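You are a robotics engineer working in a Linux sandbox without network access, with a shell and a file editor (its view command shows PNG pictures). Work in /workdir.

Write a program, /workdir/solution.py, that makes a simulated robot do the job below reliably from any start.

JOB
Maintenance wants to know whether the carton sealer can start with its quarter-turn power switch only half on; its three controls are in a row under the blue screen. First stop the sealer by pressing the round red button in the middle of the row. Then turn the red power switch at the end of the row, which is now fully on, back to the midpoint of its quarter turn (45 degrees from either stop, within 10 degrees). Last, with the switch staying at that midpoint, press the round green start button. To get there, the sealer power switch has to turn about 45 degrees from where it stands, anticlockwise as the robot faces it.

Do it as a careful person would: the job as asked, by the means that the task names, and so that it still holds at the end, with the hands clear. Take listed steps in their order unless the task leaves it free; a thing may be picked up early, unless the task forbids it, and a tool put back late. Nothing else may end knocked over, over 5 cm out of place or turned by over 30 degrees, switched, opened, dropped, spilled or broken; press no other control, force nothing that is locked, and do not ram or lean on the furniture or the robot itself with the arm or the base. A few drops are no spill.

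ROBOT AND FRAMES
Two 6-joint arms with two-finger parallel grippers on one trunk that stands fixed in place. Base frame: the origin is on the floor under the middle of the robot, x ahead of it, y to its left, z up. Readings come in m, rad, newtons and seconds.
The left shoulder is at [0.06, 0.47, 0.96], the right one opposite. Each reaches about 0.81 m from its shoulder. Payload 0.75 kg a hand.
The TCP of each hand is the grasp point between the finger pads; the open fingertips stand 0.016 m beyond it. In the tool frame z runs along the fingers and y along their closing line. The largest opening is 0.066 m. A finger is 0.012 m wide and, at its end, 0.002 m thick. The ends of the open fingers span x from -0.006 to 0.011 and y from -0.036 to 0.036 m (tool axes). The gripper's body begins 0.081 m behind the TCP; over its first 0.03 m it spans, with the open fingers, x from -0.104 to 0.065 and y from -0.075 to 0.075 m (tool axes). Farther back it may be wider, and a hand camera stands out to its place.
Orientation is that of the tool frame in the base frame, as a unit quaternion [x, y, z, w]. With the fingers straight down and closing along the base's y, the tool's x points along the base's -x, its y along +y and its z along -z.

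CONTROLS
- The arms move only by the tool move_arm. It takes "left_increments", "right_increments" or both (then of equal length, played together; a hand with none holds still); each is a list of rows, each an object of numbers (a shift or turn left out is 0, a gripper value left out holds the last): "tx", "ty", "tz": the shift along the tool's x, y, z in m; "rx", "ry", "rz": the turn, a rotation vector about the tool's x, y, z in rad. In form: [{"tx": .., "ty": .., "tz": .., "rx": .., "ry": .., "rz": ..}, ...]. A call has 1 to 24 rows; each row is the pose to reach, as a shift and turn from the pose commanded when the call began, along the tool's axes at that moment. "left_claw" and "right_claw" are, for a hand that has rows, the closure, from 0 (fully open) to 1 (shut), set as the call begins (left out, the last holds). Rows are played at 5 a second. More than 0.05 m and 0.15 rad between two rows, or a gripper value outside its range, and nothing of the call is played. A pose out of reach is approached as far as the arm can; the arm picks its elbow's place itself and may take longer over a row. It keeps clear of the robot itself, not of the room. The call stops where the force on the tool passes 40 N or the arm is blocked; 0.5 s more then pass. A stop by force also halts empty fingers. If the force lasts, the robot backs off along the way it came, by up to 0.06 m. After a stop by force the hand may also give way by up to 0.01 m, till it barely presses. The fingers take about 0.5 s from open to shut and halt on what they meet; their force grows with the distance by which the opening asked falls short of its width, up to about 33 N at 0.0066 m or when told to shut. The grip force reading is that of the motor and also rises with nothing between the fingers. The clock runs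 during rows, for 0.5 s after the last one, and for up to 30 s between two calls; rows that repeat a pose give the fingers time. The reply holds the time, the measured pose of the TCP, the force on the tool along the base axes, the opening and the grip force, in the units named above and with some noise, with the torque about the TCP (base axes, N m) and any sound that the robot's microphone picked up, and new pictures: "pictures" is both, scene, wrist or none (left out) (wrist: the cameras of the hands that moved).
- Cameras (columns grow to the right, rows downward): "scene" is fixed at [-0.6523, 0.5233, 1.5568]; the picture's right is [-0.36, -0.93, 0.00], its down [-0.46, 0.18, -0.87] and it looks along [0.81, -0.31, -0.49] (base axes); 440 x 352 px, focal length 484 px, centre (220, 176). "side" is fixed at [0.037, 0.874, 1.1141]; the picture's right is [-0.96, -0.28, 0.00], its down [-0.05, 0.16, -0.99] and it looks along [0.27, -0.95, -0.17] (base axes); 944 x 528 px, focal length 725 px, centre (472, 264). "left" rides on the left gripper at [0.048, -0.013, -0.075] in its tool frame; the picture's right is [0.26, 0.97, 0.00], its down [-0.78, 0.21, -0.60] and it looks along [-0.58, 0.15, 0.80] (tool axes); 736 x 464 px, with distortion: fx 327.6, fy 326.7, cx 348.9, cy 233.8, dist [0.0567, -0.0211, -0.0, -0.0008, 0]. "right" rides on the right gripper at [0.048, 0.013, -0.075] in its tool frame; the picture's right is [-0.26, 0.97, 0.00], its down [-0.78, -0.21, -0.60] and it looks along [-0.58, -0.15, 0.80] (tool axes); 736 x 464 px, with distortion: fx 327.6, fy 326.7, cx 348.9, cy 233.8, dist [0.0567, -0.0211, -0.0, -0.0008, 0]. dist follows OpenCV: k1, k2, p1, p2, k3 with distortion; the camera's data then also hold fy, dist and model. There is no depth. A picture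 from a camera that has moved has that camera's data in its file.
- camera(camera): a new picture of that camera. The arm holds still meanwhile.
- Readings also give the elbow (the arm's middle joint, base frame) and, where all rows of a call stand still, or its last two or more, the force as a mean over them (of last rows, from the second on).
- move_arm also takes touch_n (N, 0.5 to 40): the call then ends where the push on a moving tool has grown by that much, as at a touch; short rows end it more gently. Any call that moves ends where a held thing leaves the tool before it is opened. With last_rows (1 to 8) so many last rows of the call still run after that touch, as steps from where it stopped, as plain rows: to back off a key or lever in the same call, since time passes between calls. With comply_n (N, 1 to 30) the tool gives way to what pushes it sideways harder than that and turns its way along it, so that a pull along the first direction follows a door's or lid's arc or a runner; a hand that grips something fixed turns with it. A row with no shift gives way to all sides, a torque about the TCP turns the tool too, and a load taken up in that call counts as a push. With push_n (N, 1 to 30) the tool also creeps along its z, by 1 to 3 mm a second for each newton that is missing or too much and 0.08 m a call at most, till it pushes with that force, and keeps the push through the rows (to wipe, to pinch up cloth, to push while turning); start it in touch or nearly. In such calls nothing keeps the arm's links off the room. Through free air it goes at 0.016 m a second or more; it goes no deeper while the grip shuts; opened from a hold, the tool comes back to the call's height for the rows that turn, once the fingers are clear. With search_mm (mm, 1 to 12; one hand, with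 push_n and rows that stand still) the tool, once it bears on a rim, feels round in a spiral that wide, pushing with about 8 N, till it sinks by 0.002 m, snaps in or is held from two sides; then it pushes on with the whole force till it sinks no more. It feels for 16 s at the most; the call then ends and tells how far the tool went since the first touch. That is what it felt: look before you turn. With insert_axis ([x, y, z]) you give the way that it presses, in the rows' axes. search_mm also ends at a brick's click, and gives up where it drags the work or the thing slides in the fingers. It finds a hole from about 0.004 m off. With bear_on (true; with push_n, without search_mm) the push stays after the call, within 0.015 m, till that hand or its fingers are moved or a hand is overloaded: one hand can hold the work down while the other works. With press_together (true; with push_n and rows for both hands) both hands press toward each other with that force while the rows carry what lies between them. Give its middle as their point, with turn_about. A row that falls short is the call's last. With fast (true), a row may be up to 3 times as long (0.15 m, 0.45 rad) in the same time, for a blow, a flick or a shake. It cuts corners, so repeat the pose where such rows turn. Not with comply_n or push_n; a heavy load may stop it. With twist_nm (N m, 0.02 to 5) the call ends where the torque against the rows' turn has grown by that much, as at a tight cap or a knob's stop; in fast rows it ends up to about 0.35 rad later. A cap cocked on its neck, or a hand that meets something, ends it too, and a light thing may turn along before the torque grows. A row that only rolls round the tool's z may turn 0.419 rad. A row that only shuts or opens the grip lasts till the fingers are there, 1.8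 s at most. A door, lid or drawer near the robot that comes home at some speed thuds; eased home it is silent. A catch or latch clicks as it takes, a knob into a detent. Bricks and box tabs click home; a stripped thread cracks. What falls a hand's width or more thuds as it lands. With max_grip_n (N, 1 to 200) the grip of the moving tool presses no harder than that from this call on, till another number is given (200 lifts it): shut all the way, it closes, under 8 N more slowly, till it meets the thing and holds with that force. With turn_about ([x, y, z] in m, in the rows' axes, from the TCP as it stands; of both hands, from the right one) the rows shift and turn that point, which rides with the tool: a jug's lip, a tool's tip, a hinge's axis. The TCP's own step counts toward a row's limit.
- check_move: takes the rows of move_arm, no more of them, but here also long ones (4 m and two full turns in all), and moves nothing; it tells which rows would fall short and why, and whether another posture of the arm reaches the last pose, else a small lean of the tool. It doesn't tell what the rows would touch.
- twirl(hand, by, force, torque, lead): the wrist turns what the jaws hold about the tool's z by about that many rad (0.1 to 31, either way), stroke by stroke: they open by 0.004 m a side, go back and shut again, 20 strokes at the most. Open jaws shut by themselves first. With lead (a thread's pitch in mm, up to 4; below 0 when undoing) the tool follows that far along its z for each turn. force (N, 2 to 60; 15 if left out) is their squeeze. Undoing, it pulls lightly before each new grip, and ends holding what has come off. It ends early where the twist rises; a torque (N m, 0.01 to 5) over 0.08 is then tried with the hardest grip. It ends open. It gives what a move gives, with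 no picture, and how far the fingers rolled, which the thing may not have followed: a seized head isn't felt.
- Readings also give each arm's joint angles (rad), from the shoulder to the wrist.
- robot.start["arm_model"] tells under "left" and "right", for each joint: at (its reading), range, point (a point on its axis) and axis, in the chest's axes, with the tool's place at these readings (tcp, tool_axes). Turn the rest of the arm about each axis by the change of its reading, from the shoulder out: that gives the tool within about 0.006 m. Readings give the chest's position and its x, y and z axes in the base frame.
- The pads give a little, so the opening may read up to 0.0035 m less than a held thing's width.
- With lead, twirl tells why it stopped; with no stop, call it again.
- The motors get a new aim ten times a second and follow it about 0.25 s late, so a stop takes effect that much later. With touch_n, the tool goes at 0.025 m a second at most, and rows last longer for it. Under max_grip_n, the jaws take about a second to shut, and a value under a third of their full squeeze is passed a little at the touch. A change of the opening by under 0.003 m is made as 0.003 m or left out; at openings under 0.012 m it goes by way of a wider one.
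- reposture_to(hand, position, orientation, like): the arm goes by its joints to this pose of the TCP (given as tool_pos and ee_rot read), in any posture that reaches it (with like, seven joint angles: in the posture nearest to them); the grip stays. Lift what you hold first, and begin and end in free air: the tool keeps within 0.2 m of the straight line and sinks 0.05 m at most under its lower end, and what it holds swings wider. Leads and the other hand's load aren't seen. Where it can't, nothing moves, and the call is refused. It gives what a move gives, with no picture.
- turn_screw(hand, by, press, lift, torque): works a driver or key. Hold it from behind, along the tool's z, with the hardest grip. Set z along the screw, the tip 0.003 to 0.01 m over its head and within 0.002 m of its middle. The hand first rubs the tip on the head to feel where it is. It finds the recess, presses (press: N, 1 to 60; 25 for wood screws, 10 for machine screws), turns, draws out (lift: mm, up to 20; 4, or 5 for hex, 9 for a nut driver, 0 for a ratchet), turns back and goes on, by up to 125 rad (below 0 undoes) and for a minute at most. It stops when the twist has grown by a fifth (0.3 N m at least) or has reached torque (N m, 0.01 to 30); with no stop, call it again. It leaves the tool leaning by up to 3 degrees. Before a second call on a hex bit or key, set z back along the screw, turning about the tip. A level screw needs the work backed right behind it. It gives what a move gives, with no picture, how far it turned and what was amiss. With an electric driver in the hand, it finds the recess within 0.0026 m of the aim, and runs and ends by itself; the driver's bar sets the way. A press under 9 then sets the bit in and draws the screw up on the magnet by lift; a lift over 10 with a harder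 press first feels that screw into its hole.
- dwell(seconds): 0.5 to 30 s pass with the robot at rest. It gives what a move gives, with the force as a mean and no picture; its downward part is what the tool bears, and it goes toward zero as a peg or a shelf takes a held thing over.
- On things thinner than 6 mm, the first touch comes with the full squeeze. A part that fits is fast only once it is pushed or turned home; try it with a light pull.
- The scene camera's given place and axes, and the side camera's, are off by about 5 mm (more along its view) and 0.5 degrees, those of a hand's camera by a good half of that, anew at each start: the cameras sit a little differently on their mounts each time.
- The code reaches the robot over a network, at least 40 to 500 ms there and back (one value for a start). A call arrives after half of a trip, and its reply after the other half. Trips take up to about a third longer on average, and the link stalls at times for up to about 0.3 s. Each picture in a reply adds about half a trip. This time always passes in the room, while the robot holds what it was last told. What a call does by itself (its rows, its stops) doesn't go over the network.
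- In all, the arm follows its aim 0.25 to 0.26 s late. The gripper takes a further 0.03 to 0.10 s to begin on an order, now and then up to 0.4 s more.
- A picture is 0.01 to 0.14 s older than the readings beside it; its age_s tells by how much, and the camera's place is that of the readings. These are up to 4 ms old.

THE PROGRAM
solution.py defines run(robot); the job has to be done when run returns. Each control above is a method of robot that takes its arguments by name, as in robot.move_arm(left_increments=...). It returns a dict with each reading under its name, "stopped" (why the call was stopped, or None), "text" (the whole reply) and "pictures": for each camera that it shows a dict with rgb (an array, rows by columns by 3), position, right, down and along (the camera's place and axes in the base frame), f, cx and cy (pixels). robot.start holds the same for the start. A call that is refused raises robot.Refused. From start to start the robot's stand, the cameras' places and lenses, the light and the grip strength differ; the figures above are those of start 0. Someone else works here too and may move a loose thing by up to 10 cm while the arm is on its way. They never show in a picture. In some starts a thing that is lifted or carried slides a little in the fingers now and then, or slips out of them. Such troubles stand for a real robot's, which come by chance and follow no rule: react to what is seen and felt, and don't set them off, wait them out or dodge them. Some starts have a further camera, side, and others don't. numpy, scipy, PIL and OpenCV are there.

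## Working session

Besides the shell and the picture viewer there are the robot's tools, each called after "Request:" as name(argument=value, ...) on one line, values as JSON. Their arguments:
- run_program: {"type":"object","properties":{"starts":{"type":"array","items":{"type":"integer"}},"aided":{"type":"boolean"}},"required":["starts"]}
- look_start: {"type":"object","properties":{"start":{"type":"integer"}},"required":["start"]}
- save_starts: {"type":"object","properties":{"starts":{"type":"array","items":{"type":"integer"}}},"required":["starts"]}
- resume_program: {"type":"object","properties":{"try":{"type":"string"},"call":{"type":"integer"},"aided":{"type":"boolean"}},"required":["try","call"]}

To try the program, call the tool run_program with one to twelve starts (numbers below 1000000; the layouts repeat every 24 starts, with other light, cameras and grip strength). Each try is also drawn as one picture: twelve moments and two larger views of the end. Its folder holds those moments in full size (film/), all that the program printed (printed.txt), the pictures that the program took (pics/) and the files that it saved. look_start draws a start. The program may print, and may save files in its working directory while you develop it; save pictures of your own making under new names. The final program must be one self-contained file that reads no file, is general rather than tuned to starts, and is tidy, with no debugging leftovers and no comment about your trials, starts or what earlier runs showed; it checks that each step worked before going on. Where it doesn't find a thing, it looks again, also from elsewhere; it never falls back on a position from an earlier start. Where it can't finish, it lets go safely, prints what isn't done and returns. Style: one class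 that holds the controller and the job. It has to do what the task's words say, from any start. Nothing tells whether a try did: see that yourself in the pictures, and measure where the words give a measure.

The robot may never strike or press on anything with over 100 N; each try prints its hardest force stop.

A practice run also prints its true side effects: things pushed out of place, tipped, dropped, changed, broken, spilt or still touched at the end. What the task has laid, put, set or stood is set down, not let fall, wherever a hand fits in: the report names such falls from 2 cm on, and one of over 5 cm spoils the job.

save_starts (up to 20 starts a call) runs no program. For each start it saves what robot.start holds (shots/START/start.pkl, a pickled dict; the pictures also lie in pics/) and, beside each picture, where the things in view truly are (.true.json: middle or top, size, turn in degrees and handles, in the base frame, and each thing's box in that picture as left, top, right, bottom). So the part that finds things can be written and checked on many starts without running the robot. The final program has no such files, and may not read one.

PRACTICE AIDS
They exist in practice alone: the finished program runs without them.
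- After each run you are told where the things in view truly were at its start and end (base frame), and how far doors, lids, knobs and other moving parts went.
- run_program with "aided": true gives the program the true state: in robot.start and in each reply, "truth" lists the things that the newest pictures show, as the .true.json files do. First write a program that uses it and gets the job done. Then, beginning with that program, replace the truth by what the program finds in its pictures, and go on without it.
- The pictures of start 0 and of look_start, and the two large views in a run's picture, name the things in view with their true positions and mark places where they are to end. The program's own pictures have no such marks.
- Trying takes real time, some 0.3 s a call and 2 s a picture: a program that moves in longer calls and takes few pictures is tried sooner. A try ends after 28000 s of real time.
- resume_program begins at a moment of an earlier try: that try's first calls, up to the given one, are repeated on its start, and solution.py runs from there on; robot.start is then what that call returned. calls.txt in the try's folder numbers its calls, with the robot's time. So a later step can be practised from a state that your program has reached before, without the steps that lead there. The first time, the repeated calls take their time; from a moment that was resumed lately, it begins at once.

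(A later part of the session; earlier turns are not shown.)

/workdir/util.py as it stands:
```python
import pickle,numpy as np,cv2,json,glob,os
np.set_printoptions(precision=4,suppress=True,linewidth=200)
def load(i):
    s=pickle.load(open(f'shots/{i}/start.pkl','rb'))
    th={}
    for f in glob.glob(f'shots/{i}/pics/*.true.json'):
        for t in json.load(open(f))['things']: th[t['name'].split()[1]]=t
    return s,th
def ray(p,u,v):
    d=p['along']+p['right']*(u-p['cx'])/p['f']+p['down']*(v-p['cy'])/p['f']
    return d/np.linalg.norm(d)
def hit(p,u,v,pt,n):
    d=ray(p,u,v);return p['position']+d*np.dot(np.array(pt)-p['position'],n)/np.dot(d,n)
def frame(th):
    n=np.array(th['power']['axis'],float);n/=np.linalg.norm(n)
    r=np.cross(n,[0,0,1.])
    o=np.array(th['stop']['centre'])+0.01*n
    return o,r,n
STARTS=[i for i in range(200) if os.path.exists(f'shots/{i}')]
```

View /workdir/z.png

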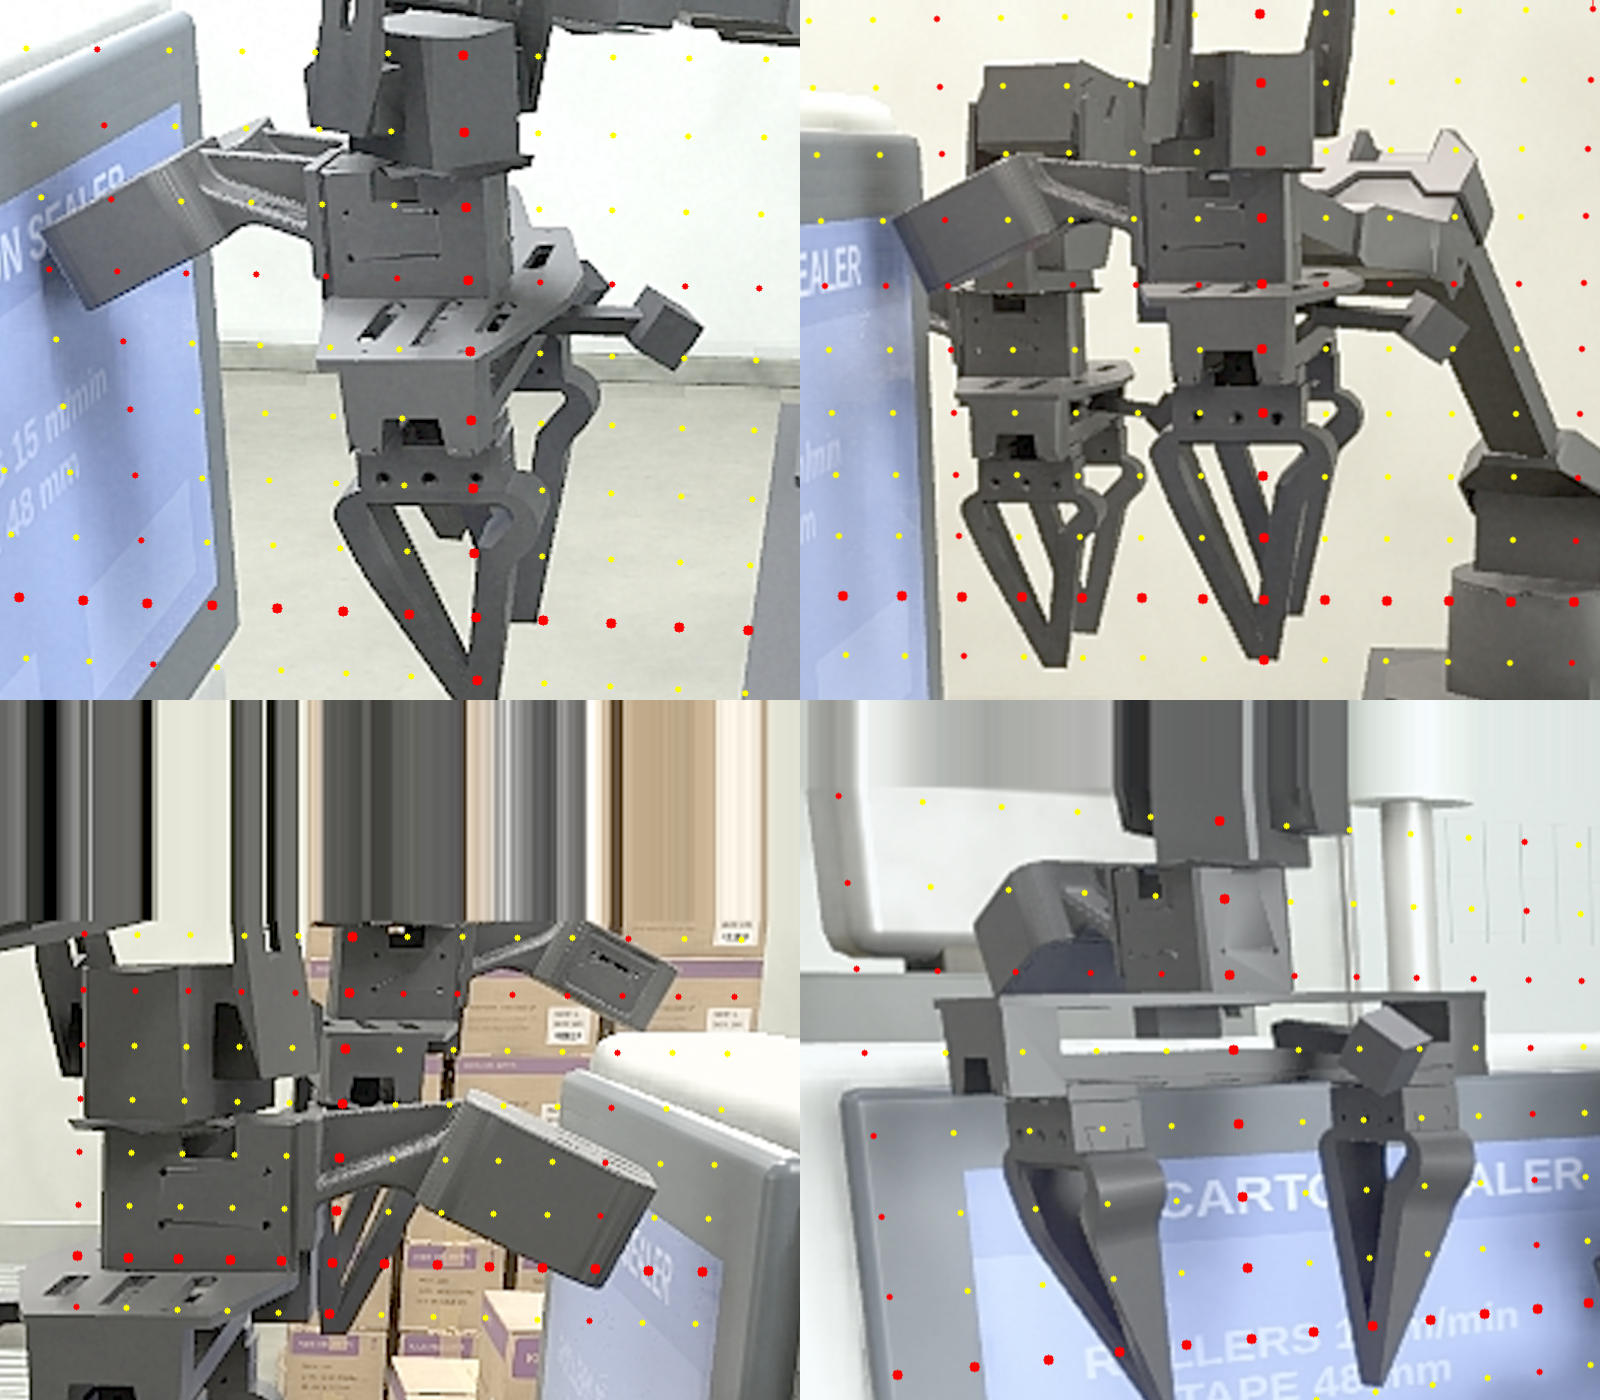

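```bash
cd /workdir; cat > kin.py <<'E'
import numpy as np
from scipy.spatial.transform import Rotation as Rot
UP=np.array([0,0,1.])
def rot(axis,a): return Rot.from_rotvec(np.multiply.outer(a,np.asarray(axis,float))).as_matrix()
def ry(a): return rot([0,1,0],a)
def rz(a): return rot([0,0,1],a)
def unit(v): return v/np.linalg.norm(v,axis=-1,keepdims=True)
J=[0,1,3,4,5,6]
class Arm:
    def __init__(s,start,hand):
        m=start['arm_model'][hand];s.hand=hand
        pt=np.array(m['point'])+start['chest position']
        s.sh=pt[1];s.sign=np.array([1,1,1,1,1,1.]);s.sign[[0,3,5]]=np.sign(m['axis'][0][2])
        s.lim=np.array(m['range'])[J]
        q=np.array(m['at'])[J]*s.sign
        s.upper=(rz(q[0])@ry(q[1])).T@(pt[3]-pt[1])
        s.fore=np.linalg.norm(pt[5]-pt[3]);s.hl=np.linalg.norm(np.array(m['tcp'])-m['point'][5])
    def fk(s,q):
        q=np.atleast_2d(q)*s.sign
        A=rz(q[:,0])@ry(q[:,1]);el=s.sh+A@s.upper
        B=A@ry(q[:,2]);wr=el+B[:,:,2]*s.fore
        R=B@rz(q[:,3])@ry(q[:,4])@rz(q[:,5])
        return wr+R[:,:,2]*s.hl,R,el,wr
    def ik(s,p,R,flip):
        w=p-R[:,:,2]*s.hl-s.sh
        h=np.arctan2(w[:,1],w[:,0]);d=np.linalg.norm(w,axis=1)
        L=np.linalg.norm(s.upper);off=np.arctan2(s.upper[0],s.upper[2])
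        with np.errstate(invalid='ignore'):
            a=np.arccos((L*L+d*d-s.fore**2)/(2*L*d));b=np.arccos((L*L+s.fore**2-d*d)/(2*L*s.fore))
        bad=np.isnan(a+b);a=np.nan_to_num(a);b=np.nan_to_num(b)
        q1=np.arccos(w[:,2]/d)-a-off;q2=np.pi-b+off
        M=(rz(h)@ry(q1+q2)).transpose(0,2,1)@R
        q4=flip*np.arccos(np.clip(M[:,2,2],-1,1))
        q3=np.arctan2(flip*M[:,1,2],flip*M[:,0,2]);q5=np.arctan2(flip*M[:,2,1],-flip*M[:,2,0])
        q=np.stack([h,q1,q2,q3,q4,q5],1)*s.sign
        q[bad]=np.nan
        return q
HAND=np.array([[0,y,-.08,.026] for y in (-.058,-.03,0,.03,.058)]+[[0,y,-.045,.026] for y in (-.035,.035)]+[[.048,0,-.075,.025],[-.09,0,-.115,.031],[-.05,0,-.125,.024],[0,0,-.12,.034],[0,0,-.16,.034],[0,0,-.2,.034]])
def spheres(arm,q):
    p,R,el,wr=arm.fk(q)
    c=[p[:,None]+np.einsum('nij,kj->nki',R,HAND[:,:3])]
    t=np.array([.2,.4,.6,.8,1.])[None,:,None]
    c.append(wr[:,None]+(el-wr)[:,None]*t)
    return np.concatenate(c,1),np.r_[HAND[:,3],[.034]*4,.07]
def clear(arm,q,o,n):
    c,r=spheres(arm,q)
    wall=((o-c)@n-.012-r).min(1)
    d=np.abs(c-[-.02,0,.808])-[.2,.6,.025]
    deck=(np.linalg.norm(np.maximum(d,0),axis=2)+np.minimum(d.max(2),0)-r).min(1)
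    e=c-arm.sh;e[:,:,2]=np.maximum(e[:,:,2],0)
    base=(np.linalg.norm(e,axis=2)-.06-r).min(1)
    lim=np.minimum(q-arm.lim[:,0],arm.lim[:,1]-q).min(1)
    return wall,deck,base,lim
E
cat > f.py <<'E'
from util import *
from kin import *
for i in (0,1,5,2):
    s,th=load(i);o,r,n=frame(th)
    for hand in ('left','right'):
        arm=Arm(s,hand)
        q=np.array(s[hand+'_joint angles'])[J];p,R,_,_=arm.fk(q)
        if i==0: print(arm.upper,arm.fore,arm.hl,p,s[hand+'_tool_pos'],arm.ik(p,R,1),q)
        res=[]
        for side in (1,-1):
          for flip in (1,-1):
            for yaw in range(-45,46,15):
              for pitch in (0,8,16,24):
                x=-r*side;R0=np.stack([x,np.cross(n,x),n],1)
                R0=rot(r,-np.radians(pitch))@rz(np.radians(yaw))@R0
                c=o+r*.107-n*.028
                Rs=np.array([R0]*3+[rot(n,-np.radians(a))@R0 for a in (15,30,45,52,52)])
                ps=np.array([c-R0[:,2]*.05,c-R0[:,2]*.025,c,c,c,c,c,c-Rs[-1][:,2]*.05])
                q=arm.ik(ps,Rs,flip)
                if np.isnan(q).any():continue
                cl=[v.min() for v in clear(arm,q,o,n)]
                if min(cl[:3])>0.0 and cl[3]>.08 and np.abs(np.diff(q,axis=0)).max()<1.5: res.append((abs(yaw)+2*pitch-1000*min(min(cl[:3]),.02),side,flip,yaw,pitch,np.round(cl,3),np.round(q[2],2),np.abs(q[:,4]).min().round(2)))
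        res.sort(key=lambda t:t[0]);print(i,hand)
        for x in res[:9]: print('   ',*x[1:])
E
python3 f.py
```

```text
[0.0596 0.     0.3   ] 0.29997801586116274 0.199803728693936 [[0.2546 0.3617 1.0997]] [0.2545, 0.3618, 1.0996] [[ 0.5079 -0.438   1.866  -0.      1.719   0.5079]] [ 0.508 -0.438  1.866  0.     1.719  0.508]
0 left
    1 1 0 0 [0.035 0.005 0.176 0.597] [ 1.32  0.62  2.18 -1.81  1.49  1.25] 1.49
    1 -1 0 0 [0.035 0.005 0.176 0.292] [ 1.32  0.62  2.18  1.33 -1.49 -1.9 ] 1.49
    1 -1 15 0 [0.033 0.009 0.176 0.189] [ 1.33  0.69  1.98  1.59 -1.58 -2.04] 1.35
    1 1 15 0 [0.033 0.009 0.176 0.52 ] [ 1.33  0.69  1.98 -1.55  1.58  1.1 ] 1.35
    1 1 30 0 [0.029 0.018 0.176 0.402] [ 1.31  0.78  1.75 -1.35  1.72  0.98] 1.3
    1 -1 0 8 [0.03  0.001 0.164 0.411] [ 1.31  0.53  2.2   1.39 -1.34 -1.98] 1.33
    1 1 0 8 [0.03  0.001 0.164 0.68 ] [ 1.31  0.53  2.2  -1.76  1.34  1.17] 1.33
    1 -1 0 16 [0.024 0.012 0.145 0.537] [ 1.29  0.45  2.21  1.46 -1.19 -2.08] 1.17
    1 1 0 16 [0.024 0.012 0.145 0.667] [ 1.29  0.45  2.21 -1.68  1.19  1.06] 1.17
[ 0.0596 -0.      0.3001] 0.2999595306037132 0.199716023393217 [[0.288  0.0313 0.9887]] [0.288, 0.0311, 0.9883] [[ 1.145  0.827  0.511 -0.002  1.815  1.141]] [ 1.145  0.827  0.511 -0.002  1.815  1.141]
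0 right
    1 -1 30 0 [0.029 0.018 0.176 0.159] [ 1.37  1.06  1.11  1.11 -0.99  0.74] 0.87
    -1 1 30 0 [0.029 0.008 0.176 0.159] [ 1.37  1.06  1.11 -2.03  0.99  0.74] 0.87
    -1 1 45 0 [0.01  0.018 0.176 0.258] [ 1.29  0.96  1.32 -2.44  0.85  1.06] 0.56
    1 -1 45 0 [0.003 0.018 0.176 0.258] [ 1.29  0.96  1.32  0.7  -0.85  1.06] 0.56
    -1 1 45 8 [0.01  0.036 0.176 0.242] [ 1.29  0.92  1.34 -2.36  0.74  1.09] 0.56
    1 -1 45 8 [0.002 0.036 0.176 0.242] [ 1.29  0.92  1.34  0.78 -0.74  1.09] 0.56
    -1 1 45 16 [0.009 0.035 0.176 0.153] [ 1.28  0.88  1.34 -2.26  0.62  1.09] 0.51
    1 -1 45 16 [0.002 0.035 0.176 0.153] [ 1.28  0.88  1.34  0.88 -0.62  1.09] 0.51
1 left
    1 1 0 24 [0.017 0.009 0.082 0.38 ] [ 1.39  0.26  2.43 -1.54  1.12  1.07] 1.08
    1 -1 0 24 [0.017 0.009 0.082 0.38 ] [ 1.39  0.26  2.43  1.6  -1.12 -2.08] 1.08
    1 -1 15 24 [0.015 0.009 0.12  0.447] [ 1.4   0.36  2.23  1.88 -1.29 -2.26] 0.99
    -1 1 15 24 [0.015 0.009 0.096 0.539] [ 1.4   0.36  2.23 -1.26  1.29 -2.26] 0.99
    1 1 15 24 [0.015 0.009 0.12  0.539] [ 1.4   0.36  2.23 -1.26  1.29  0.89] 0.99
    -1 -1 15 24 [0.015 0.009 0.096 0.447] [ 1.4   0.36  2.23  1.88 -1.29  0.89] 0.99
    1 1 30 24 [0.011 0.01  0.158 0.611] [ 1.37  0.48  2.03 -1.07  1.48  0.77] 0.93
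    1 -1 30 24 [0.011 0.01  0.158 0.245] [ 1.37  0.48  2.03  2.07 -1.48 -2.37] 0.93
    -1 1 30 24 [0.011 0.01  0.122 0.611] [ 1.37  0.48  2.03 -1.07  1.48 -2.37] 0.93
1 right
5 left
    1 1 0 0 [0.035 0.018 0.176 0.193] [ 1.32  1.03  1.18 -1.72  1.37  0.65] 1.37
    1 -1 0 0 [0.035 0.018 0.176 0.193] [ 1.32  1.03  1.18  1.42 -1.37 -2.49] 1.37
    -1 1 0 0 [0.035 0.014 0.176 0.193] [ 1.32  1.03  1.18 -1.72  1.37 -2.49] 1.37
    -1 -1 0 0 [0.035 0.014 0.176 0.193] [ 1.32  1.03  1.18  1.42 -1.37  0.65] 1.37
    1 1 0 8 [0.03  0.036 0.176 0.254] [ 1.32  0.97  1.2  -1.6   1.28  0.58] 1.23
    1 -1 0 8 [0.03  0.036 0.176 0.254] [ 1.32  0.97  1.2   1.55 -1.28 -2.56] 1.23
    -1 1 0 8 [0.03  0.017 0.176 0.254] [ 1.32  0.97  1.2  -1.6   1.28 -2.56] 1.23
    -1 -1 0 8 [0.03  0.017 0.176 0.254] [ 1.32  0.97  1.2   1.55 -1.28  0.58] 1.23
    1 1 0 16 [0.024 0.051 0.176 0.306] [ 1.31  0.92  1.2  -1.46  1.2   0.49] 1.07
5 right
    1 -1 0 0 [0.035 0.018 0.176 0.373] [ 1.27  0.83  1.64  1.34 -1.39  0.92] 1.39
    -1 1 0 0 [0.035 0.014 0.176 0.396] [ 1.27  0.83  1.64 -1.81  1.39  0.92] 1.39
    1 -1 0 8 [0.03  0.036 0.176 0.373] [ 1.27  0.76  1.66  1.44 -1.27  0.85] 1.27
    1 -1 15 0 [0.033 0.018 0.176 0.483] [ 1.22  0.74  1.86  1.03 -1.27  1.11] 1.1
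    -1 1 0 8 [0.03  0.017 0.176 0.392] [ 1.27  0.76  1.66 -1.71  1.27  0.85] 1.27
    1 -1 15 8 [0.028 0.047 0.176 0.554] [ 1.21  0.66  1.88  1.11 -1.12  1.07] 1.06
    1 -1 0 16 [0.024 0.051 0.176 0.344] [ 1.26  0.7   1.66  1.55 -1.15  0.75] 1.15
    -1 1 0 16 [0.024 0.022 0.176 0.377] [ 1.26  0.7   1.66 -1.59  1.15  0.75] 1.15
    1 -1 30 0 [0.029 0.018 0.176 0.522] [ 1.12  0.68  2.02  0.65 -1.21  1.31] 0.78
2 left
    1 1 0 0 [0.035 0.027 0.176 0.365] [ 1.15  0.86  1.57 -2.67  0.91  1.27] 0.91
    1 -1 0 0 [0.035 0.027 0.176 0.365] [ 1.15  0.86  1.57  0.47 -0.91 -1.87] 0.91
    -1 1 0 0 [0.035 0.027 0.176 0.365] [ 1.15  0.86  1.57 -2.67  0.91 -1.87] 0.91
    -1 -1 0 0 [0.035 0.027 0.176 0.365] [ 1.15  0.86  1.57  0.47 -0.91  1.27] 0.91
    1 -1 -15 0 [0.033 0.032 0.176 0.267] [ 1.04  0.84  1.62 -0.01 -0.88 -1.57] 0.88
    -1 -1 -15 0 [0.033 0.032 0.176 0.267] [ 1.04  0.84  1.62 -0.01 -0.88  1.58] 0.88
    1 1 0 8 [0.03  0.05  0.176 0.215] [ 1.15  0.79  1.58 -2.58  0.73  1.19] 0.73
    1 -1 0 8 [0.03  0.05  0.176 0.42 ] [ 1.15  0.79  1.58  0.56 -0.73 -1.95] 0.73
    -1 1 0 8 [0.03  0.057 0.176 0.215] [ 1.15  0.79  1.58 -2.58  0.73 -1.95] 0.73
2 right
    -1 1 15 0 [0.032 0.018 0.176 0.238] [ 1.25  0.95  1.36 -1.43  1.72  0.75] 1.67
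    -1 1 15 8 [0.028 0.05  0.176 0.243] [ 1.25  0.88  1.38 -1.34  1.64  0.75] 1.63
    1 -1 30 0 [0.017 0.018 0.176 0.221] [ 1.26  0.83  1.64  1.54 -1.54  0.9 ] 1.39
    -1 1 30 0 [0.017 0.018 0.176 0.392] [ 1.26  0.83  1.64 -1.61  1.54  0.9 ] 1.39
    -1 1 15 16 [0.022 0.067 0.176 0.187] [ 1.24  0.82  1.41 -1.25  1.55  0.75] 1.55
    1 -1 30 8 [0.014 0.04  0.176 0.279] [ 1.26  0.77  1.66  1.61 -1.44  0.92] 1.37
    -1 1 30 8 [0.014 0.044 0.176 0.456] [ 1.26  0.77  1.66 -1.53  1.44  0.92] 1.37
    -1 1 15 24 [0.015 0.074 0.176 0.102] [ 1.22  0.76  1.43 -1.15  1.46  0.74] 1.46
    1 -1 30 16 [0.01  0.053 0.176 0.217] [ 1.25  0.7   1.68  1.68 -1.34  0.93] 1.32
```

```bash
cd /workdir; cat > f.py <<'E'
from util import *
from kin import *
for i in (0,1,5,2):
  s,th=load(i);o,r,n=frame(th)
  for what in ('sw','stop','start'):
    for hand in ('left',):
        arm=Arm(s,hand)
        res=[]
        for side in (1,):
          for flip in (1,-1):
            for yaw in (range(-45,46,15) if what!='sw' else (0,)):
              for pitch in (0,10,15,20,25,30,35):
                x=-UP*side;R0=np.stack([x,np.cross(n,x),n],1)
                R0=rz(np.radians(yaw))@rot(r,-np.radians(pitch))@R0
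                if what=='sw':
                    c=o+r*.107-n*.012-R0[:,2]*.016
                    Rs=np.array([R0]*3+[rot(n,-np.radians(a))@R0 for a in (15,30,45,52,52)])
                    ps=np.array([c-R0[:,2]*.05,c-R0[:,2]*.025,c,c,c,c,c,c-Rs[-1][:,2]*.05])
                else:
                    c=o+r*(0 if what=='stop' else -.103)-n*.012-R0[:,2]*.016
                    Rs=np.array([R0]*3);ps=np.array([c-R0[:,2]*.05,c-R0[:,2]*.025,c])
                q=arm.ik(ps,Rs,flip)
                if np.isnan(q).any():continue
                cl=[v.min() for v in clear(arm,q,o,n)]
                if min(cl[:3])>0.0 and cl[3]>.08 and np.abs(np.diff(q,axis=0)).max()<1.5: res.append((abs(yaw)/2+pitch/2-2000*min(min(cl[:3]),.025),side,flip,yaw,pitch,np.round(cl,3),np.round(q[2],2),np.abs(q[:,4]).min().round(2)))
        res.sort(key=lambda t:t[0]);print(i,what,hand)
        for x in res[:5]: print('   ',*x[1:])
E
python3 f.py
```

```text
0 sw left
    1 -1 0 20 [0.031 0.03  0.137 0.614] [ 1.28  0.39  2.2   1.51 -1.12 -0.59] 1.08
    1 -1 0 25 [0.029 0.039 0.127 0.567] [ 1.26  0.34  2.19  1.58 -1.04 -0.68] 0.97
    1 -1 0 15 [0.033 0.022 0.147 0.525] [ 1.29  0.44  2.21  1.45 -1.21 -0.51] 1.19
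    1 -1 0 30 [0.027 0.048 0.117 0.526] [ 1.23  0.3   2.18  1.67 -0.96 -0.79] 0.85
    1 -1 0 35 [0.024 0.058 0.109 0.496] [ 1.2   0.26  2.15  1.77 -0.9  -0.91] 0.72
0 stop left
    1 1 0 15 [0.033 0.026 0.104 0.176] [ 1.16  0.29  2.58 -1.9   1.21  2.88] 1.21
    1 -1 0 15 [0.033 0.026 0.104 0.473] [ 1.16  0.29  2.58  1.24 -1.21 -0.26] 1.21
    1 1 0 20 [0.031 0.037 0.106 0.273] [ 1.14  0.21  2.58 -1.86  1.1   2.78] 1.1
    1 -1 0 20 [0.031 0.037 0.106 0.48 ] [ 1.14  0.21  2.58  1.29 -1.1  -0.36] 1.1
    1 1 0 25 [0.029 0.049 0.11  0.383] [ 1.11  0.14  2.56 -1.8   0.99  2.67] 0.99
0 start left
    1 1 0 25 [0.029 0.049 0.028 0.175] [ 0.79 -0.03  2.86 -2.21  0.93  2.86] 0.93
    1 -1 0 25 [0.029 0.049 0.028 0.175] [ 0.79 -0.03  2.86  0.93 -0.93 -0.28] 0.93
    1 1 0 30 [0.027 0.061 0.041 0.218] [ 0.75 -0.12  2.83 -2.13  0.76  2.71] 0.76
    1 -1 0 30 [0.027 0.061 0.041 0.218] [ 0.75 -0.12  2.83  1.02 -0.76 -0.43] 0.76
    1 1 0 35 [0.024 0.071 0.056 0.271] [ 0.7  -0.19  2.79 -1.99  0.62  2.53] 0.62
1 sw left
    1 -1 0 30 [0.027 0.028 0.067 0.319] [ 1.34  0.16  2.41  1.69 -1.02 -0.66] 0.93
    1 -1 0 35 [0.024 0.036 0.058 0.281] [ 1.31  0.12  2.39  1.78 -0.94 -0.78] 0.8
    1 -1 0 25 [0.029 0.021 0.079 0.368] [ 1.38  0.22  2.42  1.62 -1.1  -0.55] 1.05
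    1 -1 0 20 [0.031 0.013 0.093 0.425] [ 1.4   0.28  2.43  1.57 -1.18 -0.46] 1.16
    1 -1 0 15 [0.033 0.005 0.095 0.449] [ 1.42  0.35  2.43  1.53 -1.27 -0.37] 1.26
1 stop left
    1 1 0 25 [0.029 0.028 0.063 0.283] [ 1.25  0.01  2.79 -1.72  1.05  2.77] 1.05
    1 -1 0 25 [0.029 0.028 0.063 0.301] [ 1.25  0.01  2.79  1.42 -1.05 -0.37] 1.05
    1 1 0 30 [0.027 0.036 0.068 0.323] [ 1.2  -0.07  2.77 -1.66  0.94  2.62] 0.94
    1 -1 0 30 [0.027 0.036 0.068 0.323] [ 1.2  -0.07  2.77  1.49 -0.94 -0.52] 0.94
    1 1 0 20 [0.031 0.021 0.06  0.149] [ 1.29  0.12  2.8  -1.76  1.17  2.91] 1.17
1 start left
    1 -1 15 20 [0.02  0.022 0.018 0.148] [ 1.11  0.06  2.95  1.42 -1.2  -0.14] 1.2
    1 -1 15 25 [0.018 0.03  0.022 0.158] [ 1.05 -0.09  2.94  1.46 -1.08 -0.31] 1.08
    1 1 15 25 [0.018 0.03  0.022 0.158] [ 1.05 -0.09  2.94 -1.69  1.08  2.83] 1.08
    1 -1 15 30 [0.016 0.037 0.028 0.18 ] [ 0.98 -0.21  2.92  1.52 -0.96 -0.5 ] 0.96
    1 1 15 30 [0.016 0.037 0.028 0.18 ] [ 0.98 -0.21  2.92 -1.63  0.96  2.64] 0.96
5 sw left
    1 -1 0 10 [0.034 0.043 0.176 0.274] [ 1.31  0.95  1.2   1.58 -1.26 -1.02] 1.19
    1 -1 0 15 [0.033 0.056 0.176 0.308] [ 1.31  0.91  1.2   1.67 -1.21 -1.08] 1.09
    1 -1 0 20 [0.031 0.068 0.176 0.338] [ 1.3   0.88  1.19  1.76 -1.17 -1.15] 0.99
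    1 -1 0 25 [0.029 0.077 0.176 0.363] [ 1.28  0.86  1.18  1.86 -1.14 -1.23] 0.89
    1 -1 0 0 [0.035 0.018 0.176 0.193] [ 1.32  1.03  1.18  1.42 -1.37 -0.92] 1.37
5 stop left
    1 1 0 10 [0.034 0.057 0.176 0.534] [ 1.25  0.69  1.77 -1.71  1.23  2.45] 1.23
    1 -1 0 10 [0.034 0.057 0.176 0.527] [ 1.25  0.69  1.77  1.43 -1.23 -0.69] 1.23
    1 1 0 15 [0.033 0.064 0.176 0.577] [ 1.24  0.64  1.77 -1.64  1.16  2.38] 1.16
    1 -1 0 15 [0.033 0.064 0.176 0.577] [ 1.24  0.64  1.77  1.51 -1.16 -0.76] 1.16
    1 1 0 20 [0.031 0.071 0.176 0.616] [ 1.23  0.61  1.76 -1.55  1.09  2.3 ] 1.09
5 start left
    1 1 0 10 [0.034 0.057 0.176 0.35 ] [ 1.15  0.51  2.17 -1.88  1.23  2.7 ] 1.23
    1 -1 0 10 [0.034 0.057 0.176 0.536] [ 1.15  0.51  2.17  1.27 -1.23 -0.44] 1.23
    1 1 0 15 [0.033 0.064 0.176 0.423] [ 1.14  0.46  2.17 -1.82  1.14  2.63] 1.14
    1 -1 0 15 [0.033 0.064 0.176 0.631] [ 1.14  0.46  2.17  1.32 -1.14 -0.51] 1.14
    1 1 0 20 [0.031 0.071 0.176 0.509] [ 1.13  0.41  2.17 -1.75  1.04  2.55] 1.04
2 sw left
    1 -1 0 0 [0.035 0.027 0.176 0.365] [ 1.15  0.86  1.57  0.47 -0.91 -0.3 ] 0.91
    1 -1 0 10 [0.034 0.067 0.176 0.438] [ 1.15  0.77  1.58  0.59 -0.68 -0.41] 0.67
    1 -1 0 15 [0.033 0.087 0.176 0.467] [ 1.15  0.74  1.56  0.69 -0.56 -0.51] 0.55
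    1 -1 0 20 [0.031 0.101 0.176 0.489] [ 1.14  0.71  1.54  0.85 -0.45 -0.67] 0.41
    1 -1 0 25 [0.029 0.109 0.176 0.505] [ 1.14  0.7   1.5   1.11 -0.36 -0.93] 0.28
2 stop left
    1 -1 0 0 [0.035 0.085 0.176 0.42 ] [ 0.92  0.8   1.7   0.17 -0.94 -0.1 ] 0.94
    1 -1 0 10 [0.034 0.114 0.176 0.509] [ 0.92  0.71  1.71  0.21 -0.69 -0.14] 0.69
    1 -1 0 15 [0.033 0.132 0.176 0.545] [ 0.92  0.68  1.7   0.25 -0.55 -0.18] 0.55
    1 1 15 0 [0.024 0.049 0.176 0.25 ] [ 1.04  0.84  1.61 -2.51  0.99  2.75] 0.99
    1 -1 15 0 [0.024 0.049 0.176 0.384] [ 1.04  0.84  1.61  0.64 -0.99 -0.39] 0.99
2 start left
    1 -1 0 0 [0.035 0.154 0.176 0.424] [ 0.68  0.8   1.71 -0.13 -0.94  0.07] 0.94
    1 -1 0 10 [0.034 0.174 0.176 0.513] [ 0.68  0.71  1.72 -0.16 -0.69  0.1 ] 0.69
    1 -1 0 15 [0.033 0.188 0.176 0.549] [ 0.69  0.67  1.7  -0.18 -0.55  0.13] 0.55
    1 1 15 0 [0.024 0.114 0.176 0.093] [ 0.81  0.81  1.69 -2.78  0.95  2.93] 0.95
    1 -1 15 0 [0.024 0.114 0.176 0.414] [ 0.81  0.81  1.69  0.36 -0.95 -0.21] 0.95
```

```bash
cd /workdir; cp kin.py /tmp/kin.py; cat > ex_head.py <<'E'
import pickle,time
np.set_printoptions(precision=4,suppress=True,linewidth=200)
def truth(rep):
    th={t['name'].split()[1]:t for t in rep['truth']} if isinstance(rep['truth'],list) else rep['truth']
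    return th
class X:
    def __init__(s,robot):
        s.robot=robot;s.r=robot.start;s.k=0
    def pose(s,h='left'): return np.array(s.r[h+'_tool_pos']),Rot.from_quat(s.r[h+'_ee_rot']).as_matrix()
    def q(s,h='left'): return np.array(s.r[h+'_joint angles'])[J]
    def log(s,nm,h='left'):
        r=s.r;print(nm,'t',r['clock'],'p',r[h+'_tool_pos'],'q',s.q(h),'F',r[h+'_contact_force'],'T',r[h+'_wrist_torque'],'gap',r[h+'_finger_gap'],r[h+'_gripper_force'],'stop',r['stopped'],[l for l in r['text'].split('\n') if not l.startswith(('left_','right_','chest','clock'))])
    def rep(s,h,p,R,q):
        s.r=s.robot.reposture_to(hand=h,position=list(map(float,p)),orientation=Rot.from_matrix(R).as_quat().tolist(),like=np.insert(q,2,0).tolist())
        pp,RR=s.pose(h);s.log('rep',h);print('   err',pp-p,np.degrees(Rot.from_matrix(RR@R.T).as_rotvec()),s.q(h)-q)
    def mv(s,h,d,w=(0,0,0),n=None,hold=0,**kw):
        p,R=s.pose(h);d=R.T@np.array(d,float);w=R.T@np.array(w,float)
        n=n or int(max(np.linalg.norm(d)/.02,np.linalg.norm(w)/.08))+1
        rows=[dict(zip(('tx','ty','tz','rx','ry','rz'),map(float,np.r_[d,w]*min(k,n)/n))) for k in range(1,n+1+hold)]
        s.r=s.robot.move_arm(**{h+'_increments':rows},**kw);s.log('mv',h)
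    def snap(s,nm,cam='left'):
        r=s.robot.camera(camera=cam);s.k+=1
        pickle.dump({k:v for k,v in r.items()},open(f'snap_{s.k:02d}_{nm}.pkl','wb'))
E
cat > ex_body.py <<'E'
def run(robot):
    x=X(robot);print(robot.start['truth'])
    th=truth(robot.start)
    n=unit(np.array(th['power']['axis'],float));r=np.cross(n,UP);o=np.array(th['stop']['centre'])+.01*n
    arm=Arm(robot.start,'left')
    x.mv('left',-n*.06+UP*.01)
    if x.pose('right')[0][1]>-.3: x.mv('right',[-.03,-.3,.05])
    R0=rot(r,-np.radians(25))@np.stack([-UP,np.cross(n,-UP),n],1)
    p=o+r*.03-n*.016-R0[:,2]*.09
    q=arm.ik(p[None],R0[None],-1)[0];q0=x.q()
    mid=np.array([q[0],-.4,2.0,0,1.2,.5])
    for a,b in ((q0,mid),(mid,q)):
        qs=a+(b-a)*np.linspace(0,1,30)[:,None];print([v.min() for v in clear(arm,qs,o,n)])
    for qq in (mid,(mid+q)/2,q):
        pp,RR,_,_=arm.fk(qq);x.rep('left',pp[0],RR[0],qq)
    x.snap('view');x.snap('view','side')
    x.mv('left',[0,0,0],n=3,left_claw=1.0)
    x.snap('viewshut')
    for k in range(3):
        x.mv('left',o-n*.016-R0[:,2]*.04-x.pose()[0]);print('  err',o-n*.016-R0[:,2]*.04-x.pose()[0])
    x.snap('pre');x.snap('pre','side')
E
cat kin.py ex_head.py ex_body.py > solution.py
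```

```text
(no output)
```

Request:
run_program(starts=[0], aided=true)

```text
start 0: the program ran to its end; ended at 16 s after 14 calls; force stops 0; side effects: none; picture: runs/003_start0/film.png
truly, at the start (base frame, m): sealer stop button middle [0.359, 0.265, 0.885], slid to -0.0 (shut 0.0, open 0.004); sealer power switch middle [0.355, 0.158, 0.885], turned to 90.0 degrees (shut 0.0, open 90.0); sealer start button middle [0.359, 0.368, 0.885], slid to -0.0 (shut 0.0, open 0.004)
truly, at the end (base frame, m): sealer stop button middle [0.359, 0.265, 0.885], slid to -0.0 (shut 0.0, open 0.004); sealer power switch middle [0.355, 0.158, 0.885], turned to 90.0 degrees (shut 0.0, open 90.0); sealer start button middle [0.359, 0.368, 0.885], slid to -0.0 (shut 0.0, open 0.004)
truly, parts that move: sealer stop button slides from 0 (shut) to 4 (open) mm: -0 at the start, -0 to -0 on the way, -0 at the end; sealer power switch turns from 0 (shut) to 90 (open) degrees: 90 at the start, 90 to 90 on the way, 90 at the end; sealer start button slides from 0 (shut) to 4 (open) mm: -0 at the start, -0 to -0 on the way, -0 at the end
 'axis': [1.0, 0.0, 0.0], 'now': -0.0, 'shut_open': [0.0, 0.004]}]
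mv t 1.4 p [0.198, 0.3607, 1.1082] q [ 0.672 -0.581  1.934 -0.002  1.799  0.672] F [8.7, -4.8, 5.9] T [-0.22, -0.28, -0.05] gap 0.0659 0.1 stop None ["left joints allow a turn about the tool's z of: [3.665, -2.269]"]
mv t 5.2 p [0.2588, -0.2668, 1.0359] q [ 0.794 -0.237  1.909  0.002  1.478  0.792] F [9.1, 10.8, 3.8] T [0.22, -0.39, -0.02] gap 0.0659 0.0 stop None ["right joints allow a turn about the tool's z of: [2.269, -3.84]"]
[np.float64(0.037945478461246615), np.float64(0.24017192577956373), np.float64(0.16260418409042965), np.float64(0.4001100000000002)]
[np.float64(0.09976674320698525), np.float64(0.053294672991718896), np.float64(0.13146792406334715), np.float64(0.5891756316970169)]
rep t 6.8 p [0.0999, 0.1694, 1.0629] q [ 1.438 -0.4    1.997  0.002  1.211  0.501] F [0.3, -0.6, 6.0] T [0.4, 0.12, 0.04] gap 0.0659 0.0 stop None []
   err [0.0008 0.0018 0.0005] [0.4374 0.0815 0.3605] [-0.0047  0.     -0.003   0.002   0.011   0.001 ]
rep t 8.9 p [0.1092, 0.0335, 1.0198] q [ 1.447 -0.182  2.258  0.883  0.033 -0.091] F [2.7, 0.0, 3.6] T [0.15, 0.21, -0.19] gap 0.0659 0.0 stop None []
   err [-0.0027  0.0002  0.    ] [-0.0024  0.4009 -0.3154] [ 0.0043 -0.0011 -0.0008  0.0218  0.0038 -0.0173]
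rep t 10.9 p [0.2721, 0.2327, 0.923] q [ 1.438  0.037  2.519  1.709 -1.129 -0.639] F [2.9, -1.1, 5.7] T [-0.15, 0.23, -0.29] gap 0.0659 0.0 stop None []
   err [ 0.0006 -0.0023 -0.    ] [-0.7113  0.0664 -0.589 ] [-0.0047 -0.0011  0.0015 -0.0133  0.0126  0.0085]
mv t 12.8 p [0.271, 0.2357, 0.9212] q [ 1.442  0.042  2.519  1.724 -1.138 -0.649] F [1.9, 4.2, 4.7] T [-0.07, 0.28, -0.31] gap 0.0 25.3 stop None ["left joints allow a turn about the tool's z of: [2.269, -3.665]"]
mv t 14.0 p [0.3162, 0.2643, 0.9042] q [ 1.222  0.073  2.59   1.478 -1.03  -0.531] F [-0.9, -1.6, 5.9] T [0.09, -0.21, 0.28] gap 0.0 25.7 stop None ["left joints allow a turn about the tool's z of: [2.443, -3.491]"]
  err [ 0.0005  0.0007 -0.0023]
mv t 14.8 p [0.3169, 0.2647, 0.9028] q [ 1.218  0.079  2.592  1.468 -1.028 -0.522] F [-1.8, -2.5, 7.1] T [0.08, -0.23, 0.25] gap 0.0 25.5 stop None ["left joints allow a turn about the tool's z of: [2.443, -3.491]"]
  err [-0.0002  0.0003 -0.0009]
mv t 15.6 p [0.3176, 0.265, 0.9012] q [ 1.215  0.086  2.592  1.463 -1.026 -0.513] F [-2.1, -1.8, 6.2] T [0.14, -0.27, 0.28] gap 0.0 26.2 stop None ["left joints allow a turn about the tool's z of: [2.443, -3.491]"]
  err [-0.0009  0.      0.0007]
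```

```bash
cd /workdir; ls -R runs/003_start0; cat runs/003_start0/calls.txt | cut -c1-200; head -c 1500 runs/003_start0/printed.txt; cat runs/003_start0/pics/*.json | head -c 2500
```

```text
runs/003_start0:
calls.txt
film
film.png
pics
printed.txt
snap_01_view.pkl
snap_02_view.pkl
snap_03_viewshut.pkl
snap_04_pre.pkl
snap_05_pre.pkl
solution.py

runs/003_start0/film:
00_0s.png
01_0s.png
02_5s.png
03_5s.png
04_5s.png
05_5s.png
06_11s.png
07_11s.png
08_11s.png
09_11s.png
10_16s.png
11_16s.png

runs/003_start0/pics:
000_left.json
000_left.png
000_right.json
000_right.png
000_scene.json
000_scene.png
000_side.json
000_side.png
008_left.json
008_left.png
009_side.json
009_side.png
011_left.json
011_left.png
015_left.json
015_left.png
016_side.json
016_side.png
1 1.4 s move_arm
2 5.2 s move_arm
3 6.8 s reposture_to
4 8.9 s reposture_to
5 10.9 s reposture_to
6 11.0 s camera
7 11.1 s camera
8 12.8 s move_arm
9 12.8 s camera
10 14.0 s move_arm
11 14.8 s move_arm
12 15.6 s move_arm
13 15.7 s camera
14 15.8 s camera
[{'name': 'sealer stop button', 'centre': [0.359, 0.265, 0.885], 'handles': [[0.353, 0.265, 0.885]], 'moves': 'slides', 'axis': [1.0, 0.0, 0.0], 'now': -0.0, 'shut_open': [0.0, 0.004]}, {'name': 'sealer power switch', 'centre': [0.355, 0.158, 0.885], 'handles': [[0.347, 0.158, 0.885]], 'moves': 'turns', 'axis': [1.0, 0.0, 0.0], 'pivot': [0.369, 0.158, 0.885], 'now': 90.0, 'shut_open': [0.0, 90.0]}, {'name': 'sealer start button', 'centre': [0.359, 0.368, 0.885], 'handles': [[0.353, 0.368, 0.885]], 'moves': 'slides', 'axis': [1.0, 0.0, 0.0], 'now': -0.0, 'shut_open': [0.0, 0.004]}]
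mv t 1.4 p [0.198, 0.3607, 1.1082] q [ 0.672 -0.581  1.934 -0.002  1.799  0.672] F [8.7, -4.8, 5.9] T [-0.22, -0.28, -0.05] gap 0.0659 0.1 stop None ["left joints allow a turn about the tool's z of: [3.665, -2.269]"]
mv t 5.2 p [0.2588, -0.2668, 1.0359] q [ 0.794 -0.237  1.909  0.002  1.478  0.792] F [9.1, 10.8, 3.8] T [0.22, -0.39, -0.02] gap 0.0659 0.0 stop None ["right joints allow a turn about the tool's z of: [2.269, -3.84]"]
[np.float64(0.037945478461246615), np.float64(0.24017192577956373), np.float64(0.16260418409042965), np.float64(0.4001100000000002)]
[np.float64(0.09976674320698525), np.float64(0.053294672991718896), np.float64(0.13146792406334715), np.float64(0.5891756316970169)]
rep t 6.8 p [0.0999, 0.1694, 1.0629] q [ 1.438 -0.4    1.997  0.002  1.211  0.501] F [0.3, -0.6, 6.0] T [0.4, 0.12, 0.04] gap 0.0659 0.0 stop None []
   err [0.0008 0.0018 0.0005] [0.4374 0.0815 0.3605] [-0.0047{"position": [0.2068, 0.3491, 1.1738], "right": [-0.2581, 0.9661, 0.0045], "down": [0.7778, 0.2051, 0.5941], "along": [0.5731, 0.1568, -0.8043], "f": 327.6, "cx": 348.9, "cy": 233.8, "fy": 326.7, "dist": [0.0567, -0.0211, -0.0, -0.0008, 0], "model": "radial", "age_s": 0.111}{"position": [0.2406, 0.045, 1.0629], "right": [0.2538, 0.9672, -0.0129], "down": [0.7782, -0.1962, 0.5966], "along": [0.5745, -0.1614, -0.8024], "f": 327.6, "cx": 348.9, "cy": 233.8, "fy": 326.7, "dist": [0.0567, -0.0211, -0.0, -0.0008, 0], "model": "radial", "age_s": 0.118}{"position": [-0.6523, 0.5233, 1.5568], "right": [-0.3597, -0.9331, 0.0], "down": [-0.4557, 0.1757, -0.8726], "along": [0.8142, -0.3139, -0.4884], "f": 483.6, "cx": 220.0, "cy": 176.0, "age_s": 0.11}{"position": [0.037, 0.874, 1.1141], "right": [-0.9607, -0.2776, 0.0], "down": [-0.0476, 0.1648, -0.9852], "along": [0.2735, -0.9464, -0.1715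], "f": 725.3, "cx": 472.0, "cy": 264.0, "age_s": 0.126}{"position": [0.184, 0.2219, 0.9102], "right": [-0.1047, 0.9645, -0.2422], "down": [-0.2103, 0.2166, 0.9533], "along": [0.972, 0.1507, 0.1801], "f": 327.6, "cx": 348.9, "cy": 233.8, "fy": 326.7, "dist": [0.0567, -0.0211, -0.0, -0.0008, 0], "model": "radial", "age_s": 0.132}{"position": [0.037, 0.874, 1.1141], "right": [-0.9607, -0.2776, 0.0], "down": [-0.0476, 0.1648, -0.9852], "along": [0.2735, -0.9464, -0.1715], "f": 725.3, "cx": 472.0, "cy": 264.0, "age_s": 0.123}{"position": [0.1831, 0.2235, 0.9089], "right": [-0.1108, 0.9674, -0.2275], "down": [-0.2091, 0.2011, 0.957], "along": [0.9716, 0.1536, 0.18], "f": 327.6, "cx": 348.9, "cy": 233.8, "fy": 326.7, "dist": [0.0567, -0.0211, -0.0, -0.0008, 0], "model": "radial", "age_s": 0.105}{"position": [0.2299, 0.2528, 0.8882], "right": [-0.11, 0.9667, -0.2311], "down": [-0.2161, 0.2037, 0.9548], "along": [0.9701, 0.155, 0.1865], "f": 327.6, "cx": 348.9, "cy": 233.8, "fy": 326.7, "dist": [0.0567, -0.0211, -0.0, -0.0008, 0], "model": "radial", "age_s": 0.116}{"position": [0.037, 0.874, 1.1141], "right": [-0.9607, -0.2776, 0.0], "down": [-0.0476, 0.1648, -0.9852], "along": [0.2735, -0.9464, -0.1715], "f": 725.3, "cx": 472.0, "cy": 264.0, "age_s": 0.13}
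```

View /workdir/runs/003_start0/film.png

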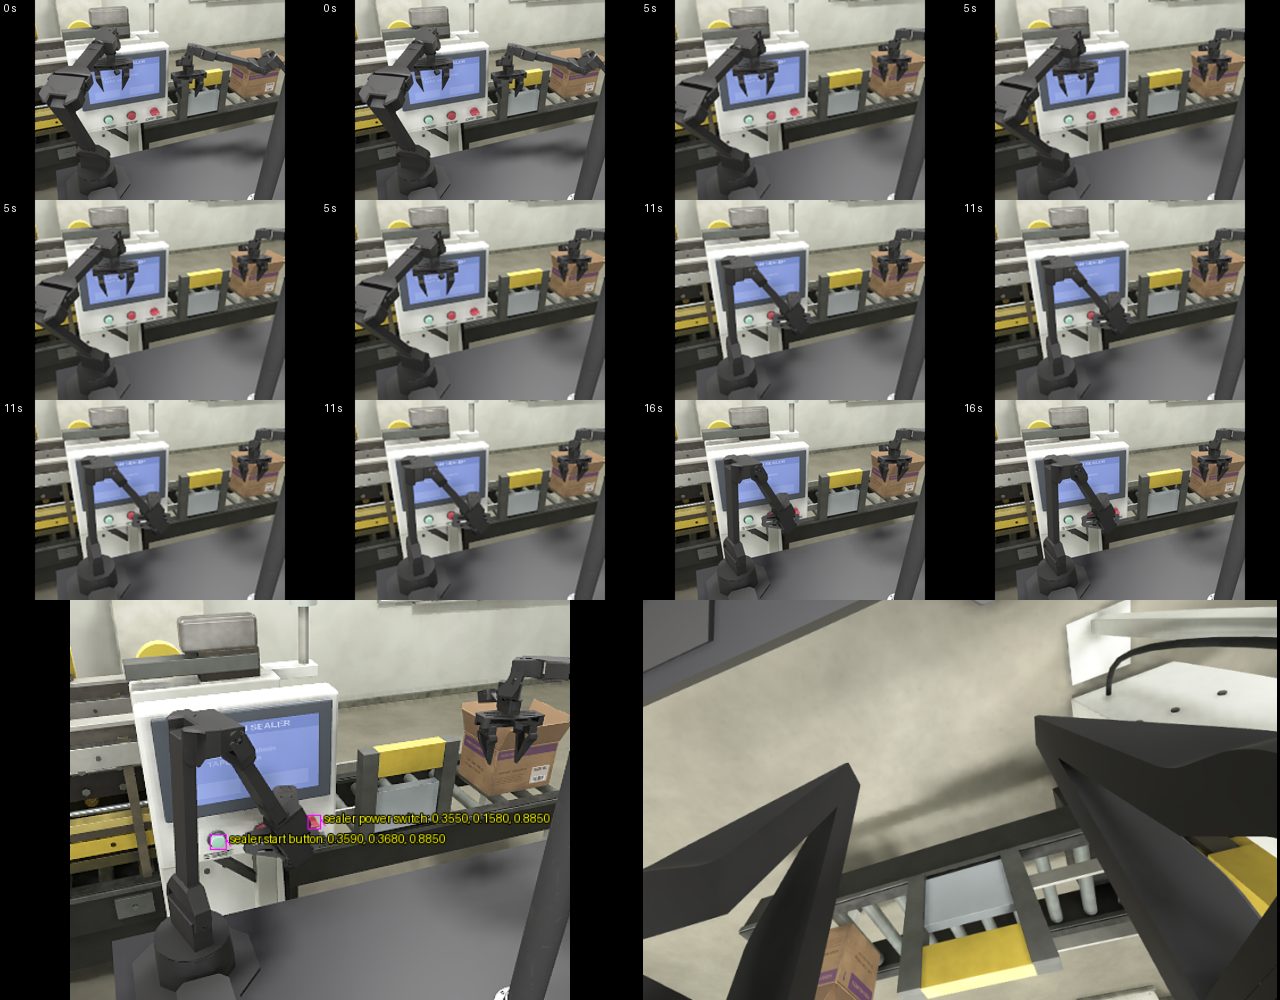

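```bash
cd /workdir; python3 -c "
import cv2,numpy as np
d='runs/003_start0/pics/'
a=[cv2.imread(d+f) for f in ('008_left.png','011_left.png','015_left.png')]+[cv2.resize(cv2.imread(d+'016_side.png'),(736,464))]
cv2.imwrite('z.png',np.vstack([np.hstack(a[:2]),np.hstack(a[2:])]))
import pickle
r=pickle.load(open('runs/003_start0/snap_04_pre.pkl','rb'));print({k:v for k,v in r.items() if k!='pictures'})
"
```

```text
{'stopped': None, 'text': 'taken', 'taken': '', 'truth': [{'name': 'sealer stop button', 'centre': [0.359, 0.265, 0.885], 'handles': [[0.353, 0.265, 0.885]], 'moves': 'slides', 'axis': [1.0, 0.0, 0.0], 'now': -0.0, 'shut_open': [0.0, 0.004]}, {'name': 'sealer power switch', 'centre': [0.355, 0.158, 0.885], 'handles': [[0.347, 0.158, 0.885]], 'moves': 'turns', 'axis': [1.0, 0.0, 0.0], 'pivot': [0.369, 0.158, 0.885], 'now': 90.0, 'shut_open': [0.0, 90.0]}, {'name': 'sealer start button', 'centre': [0.359, 0.368, 0.885], 'handles': [[0.353, 0.368, 0.885]], 'moves': 'slides', 'axis': [1.0, 0.0, 0.0], 'now': -0.0, 'shut_open': [0.0, 0.004]}]}
```

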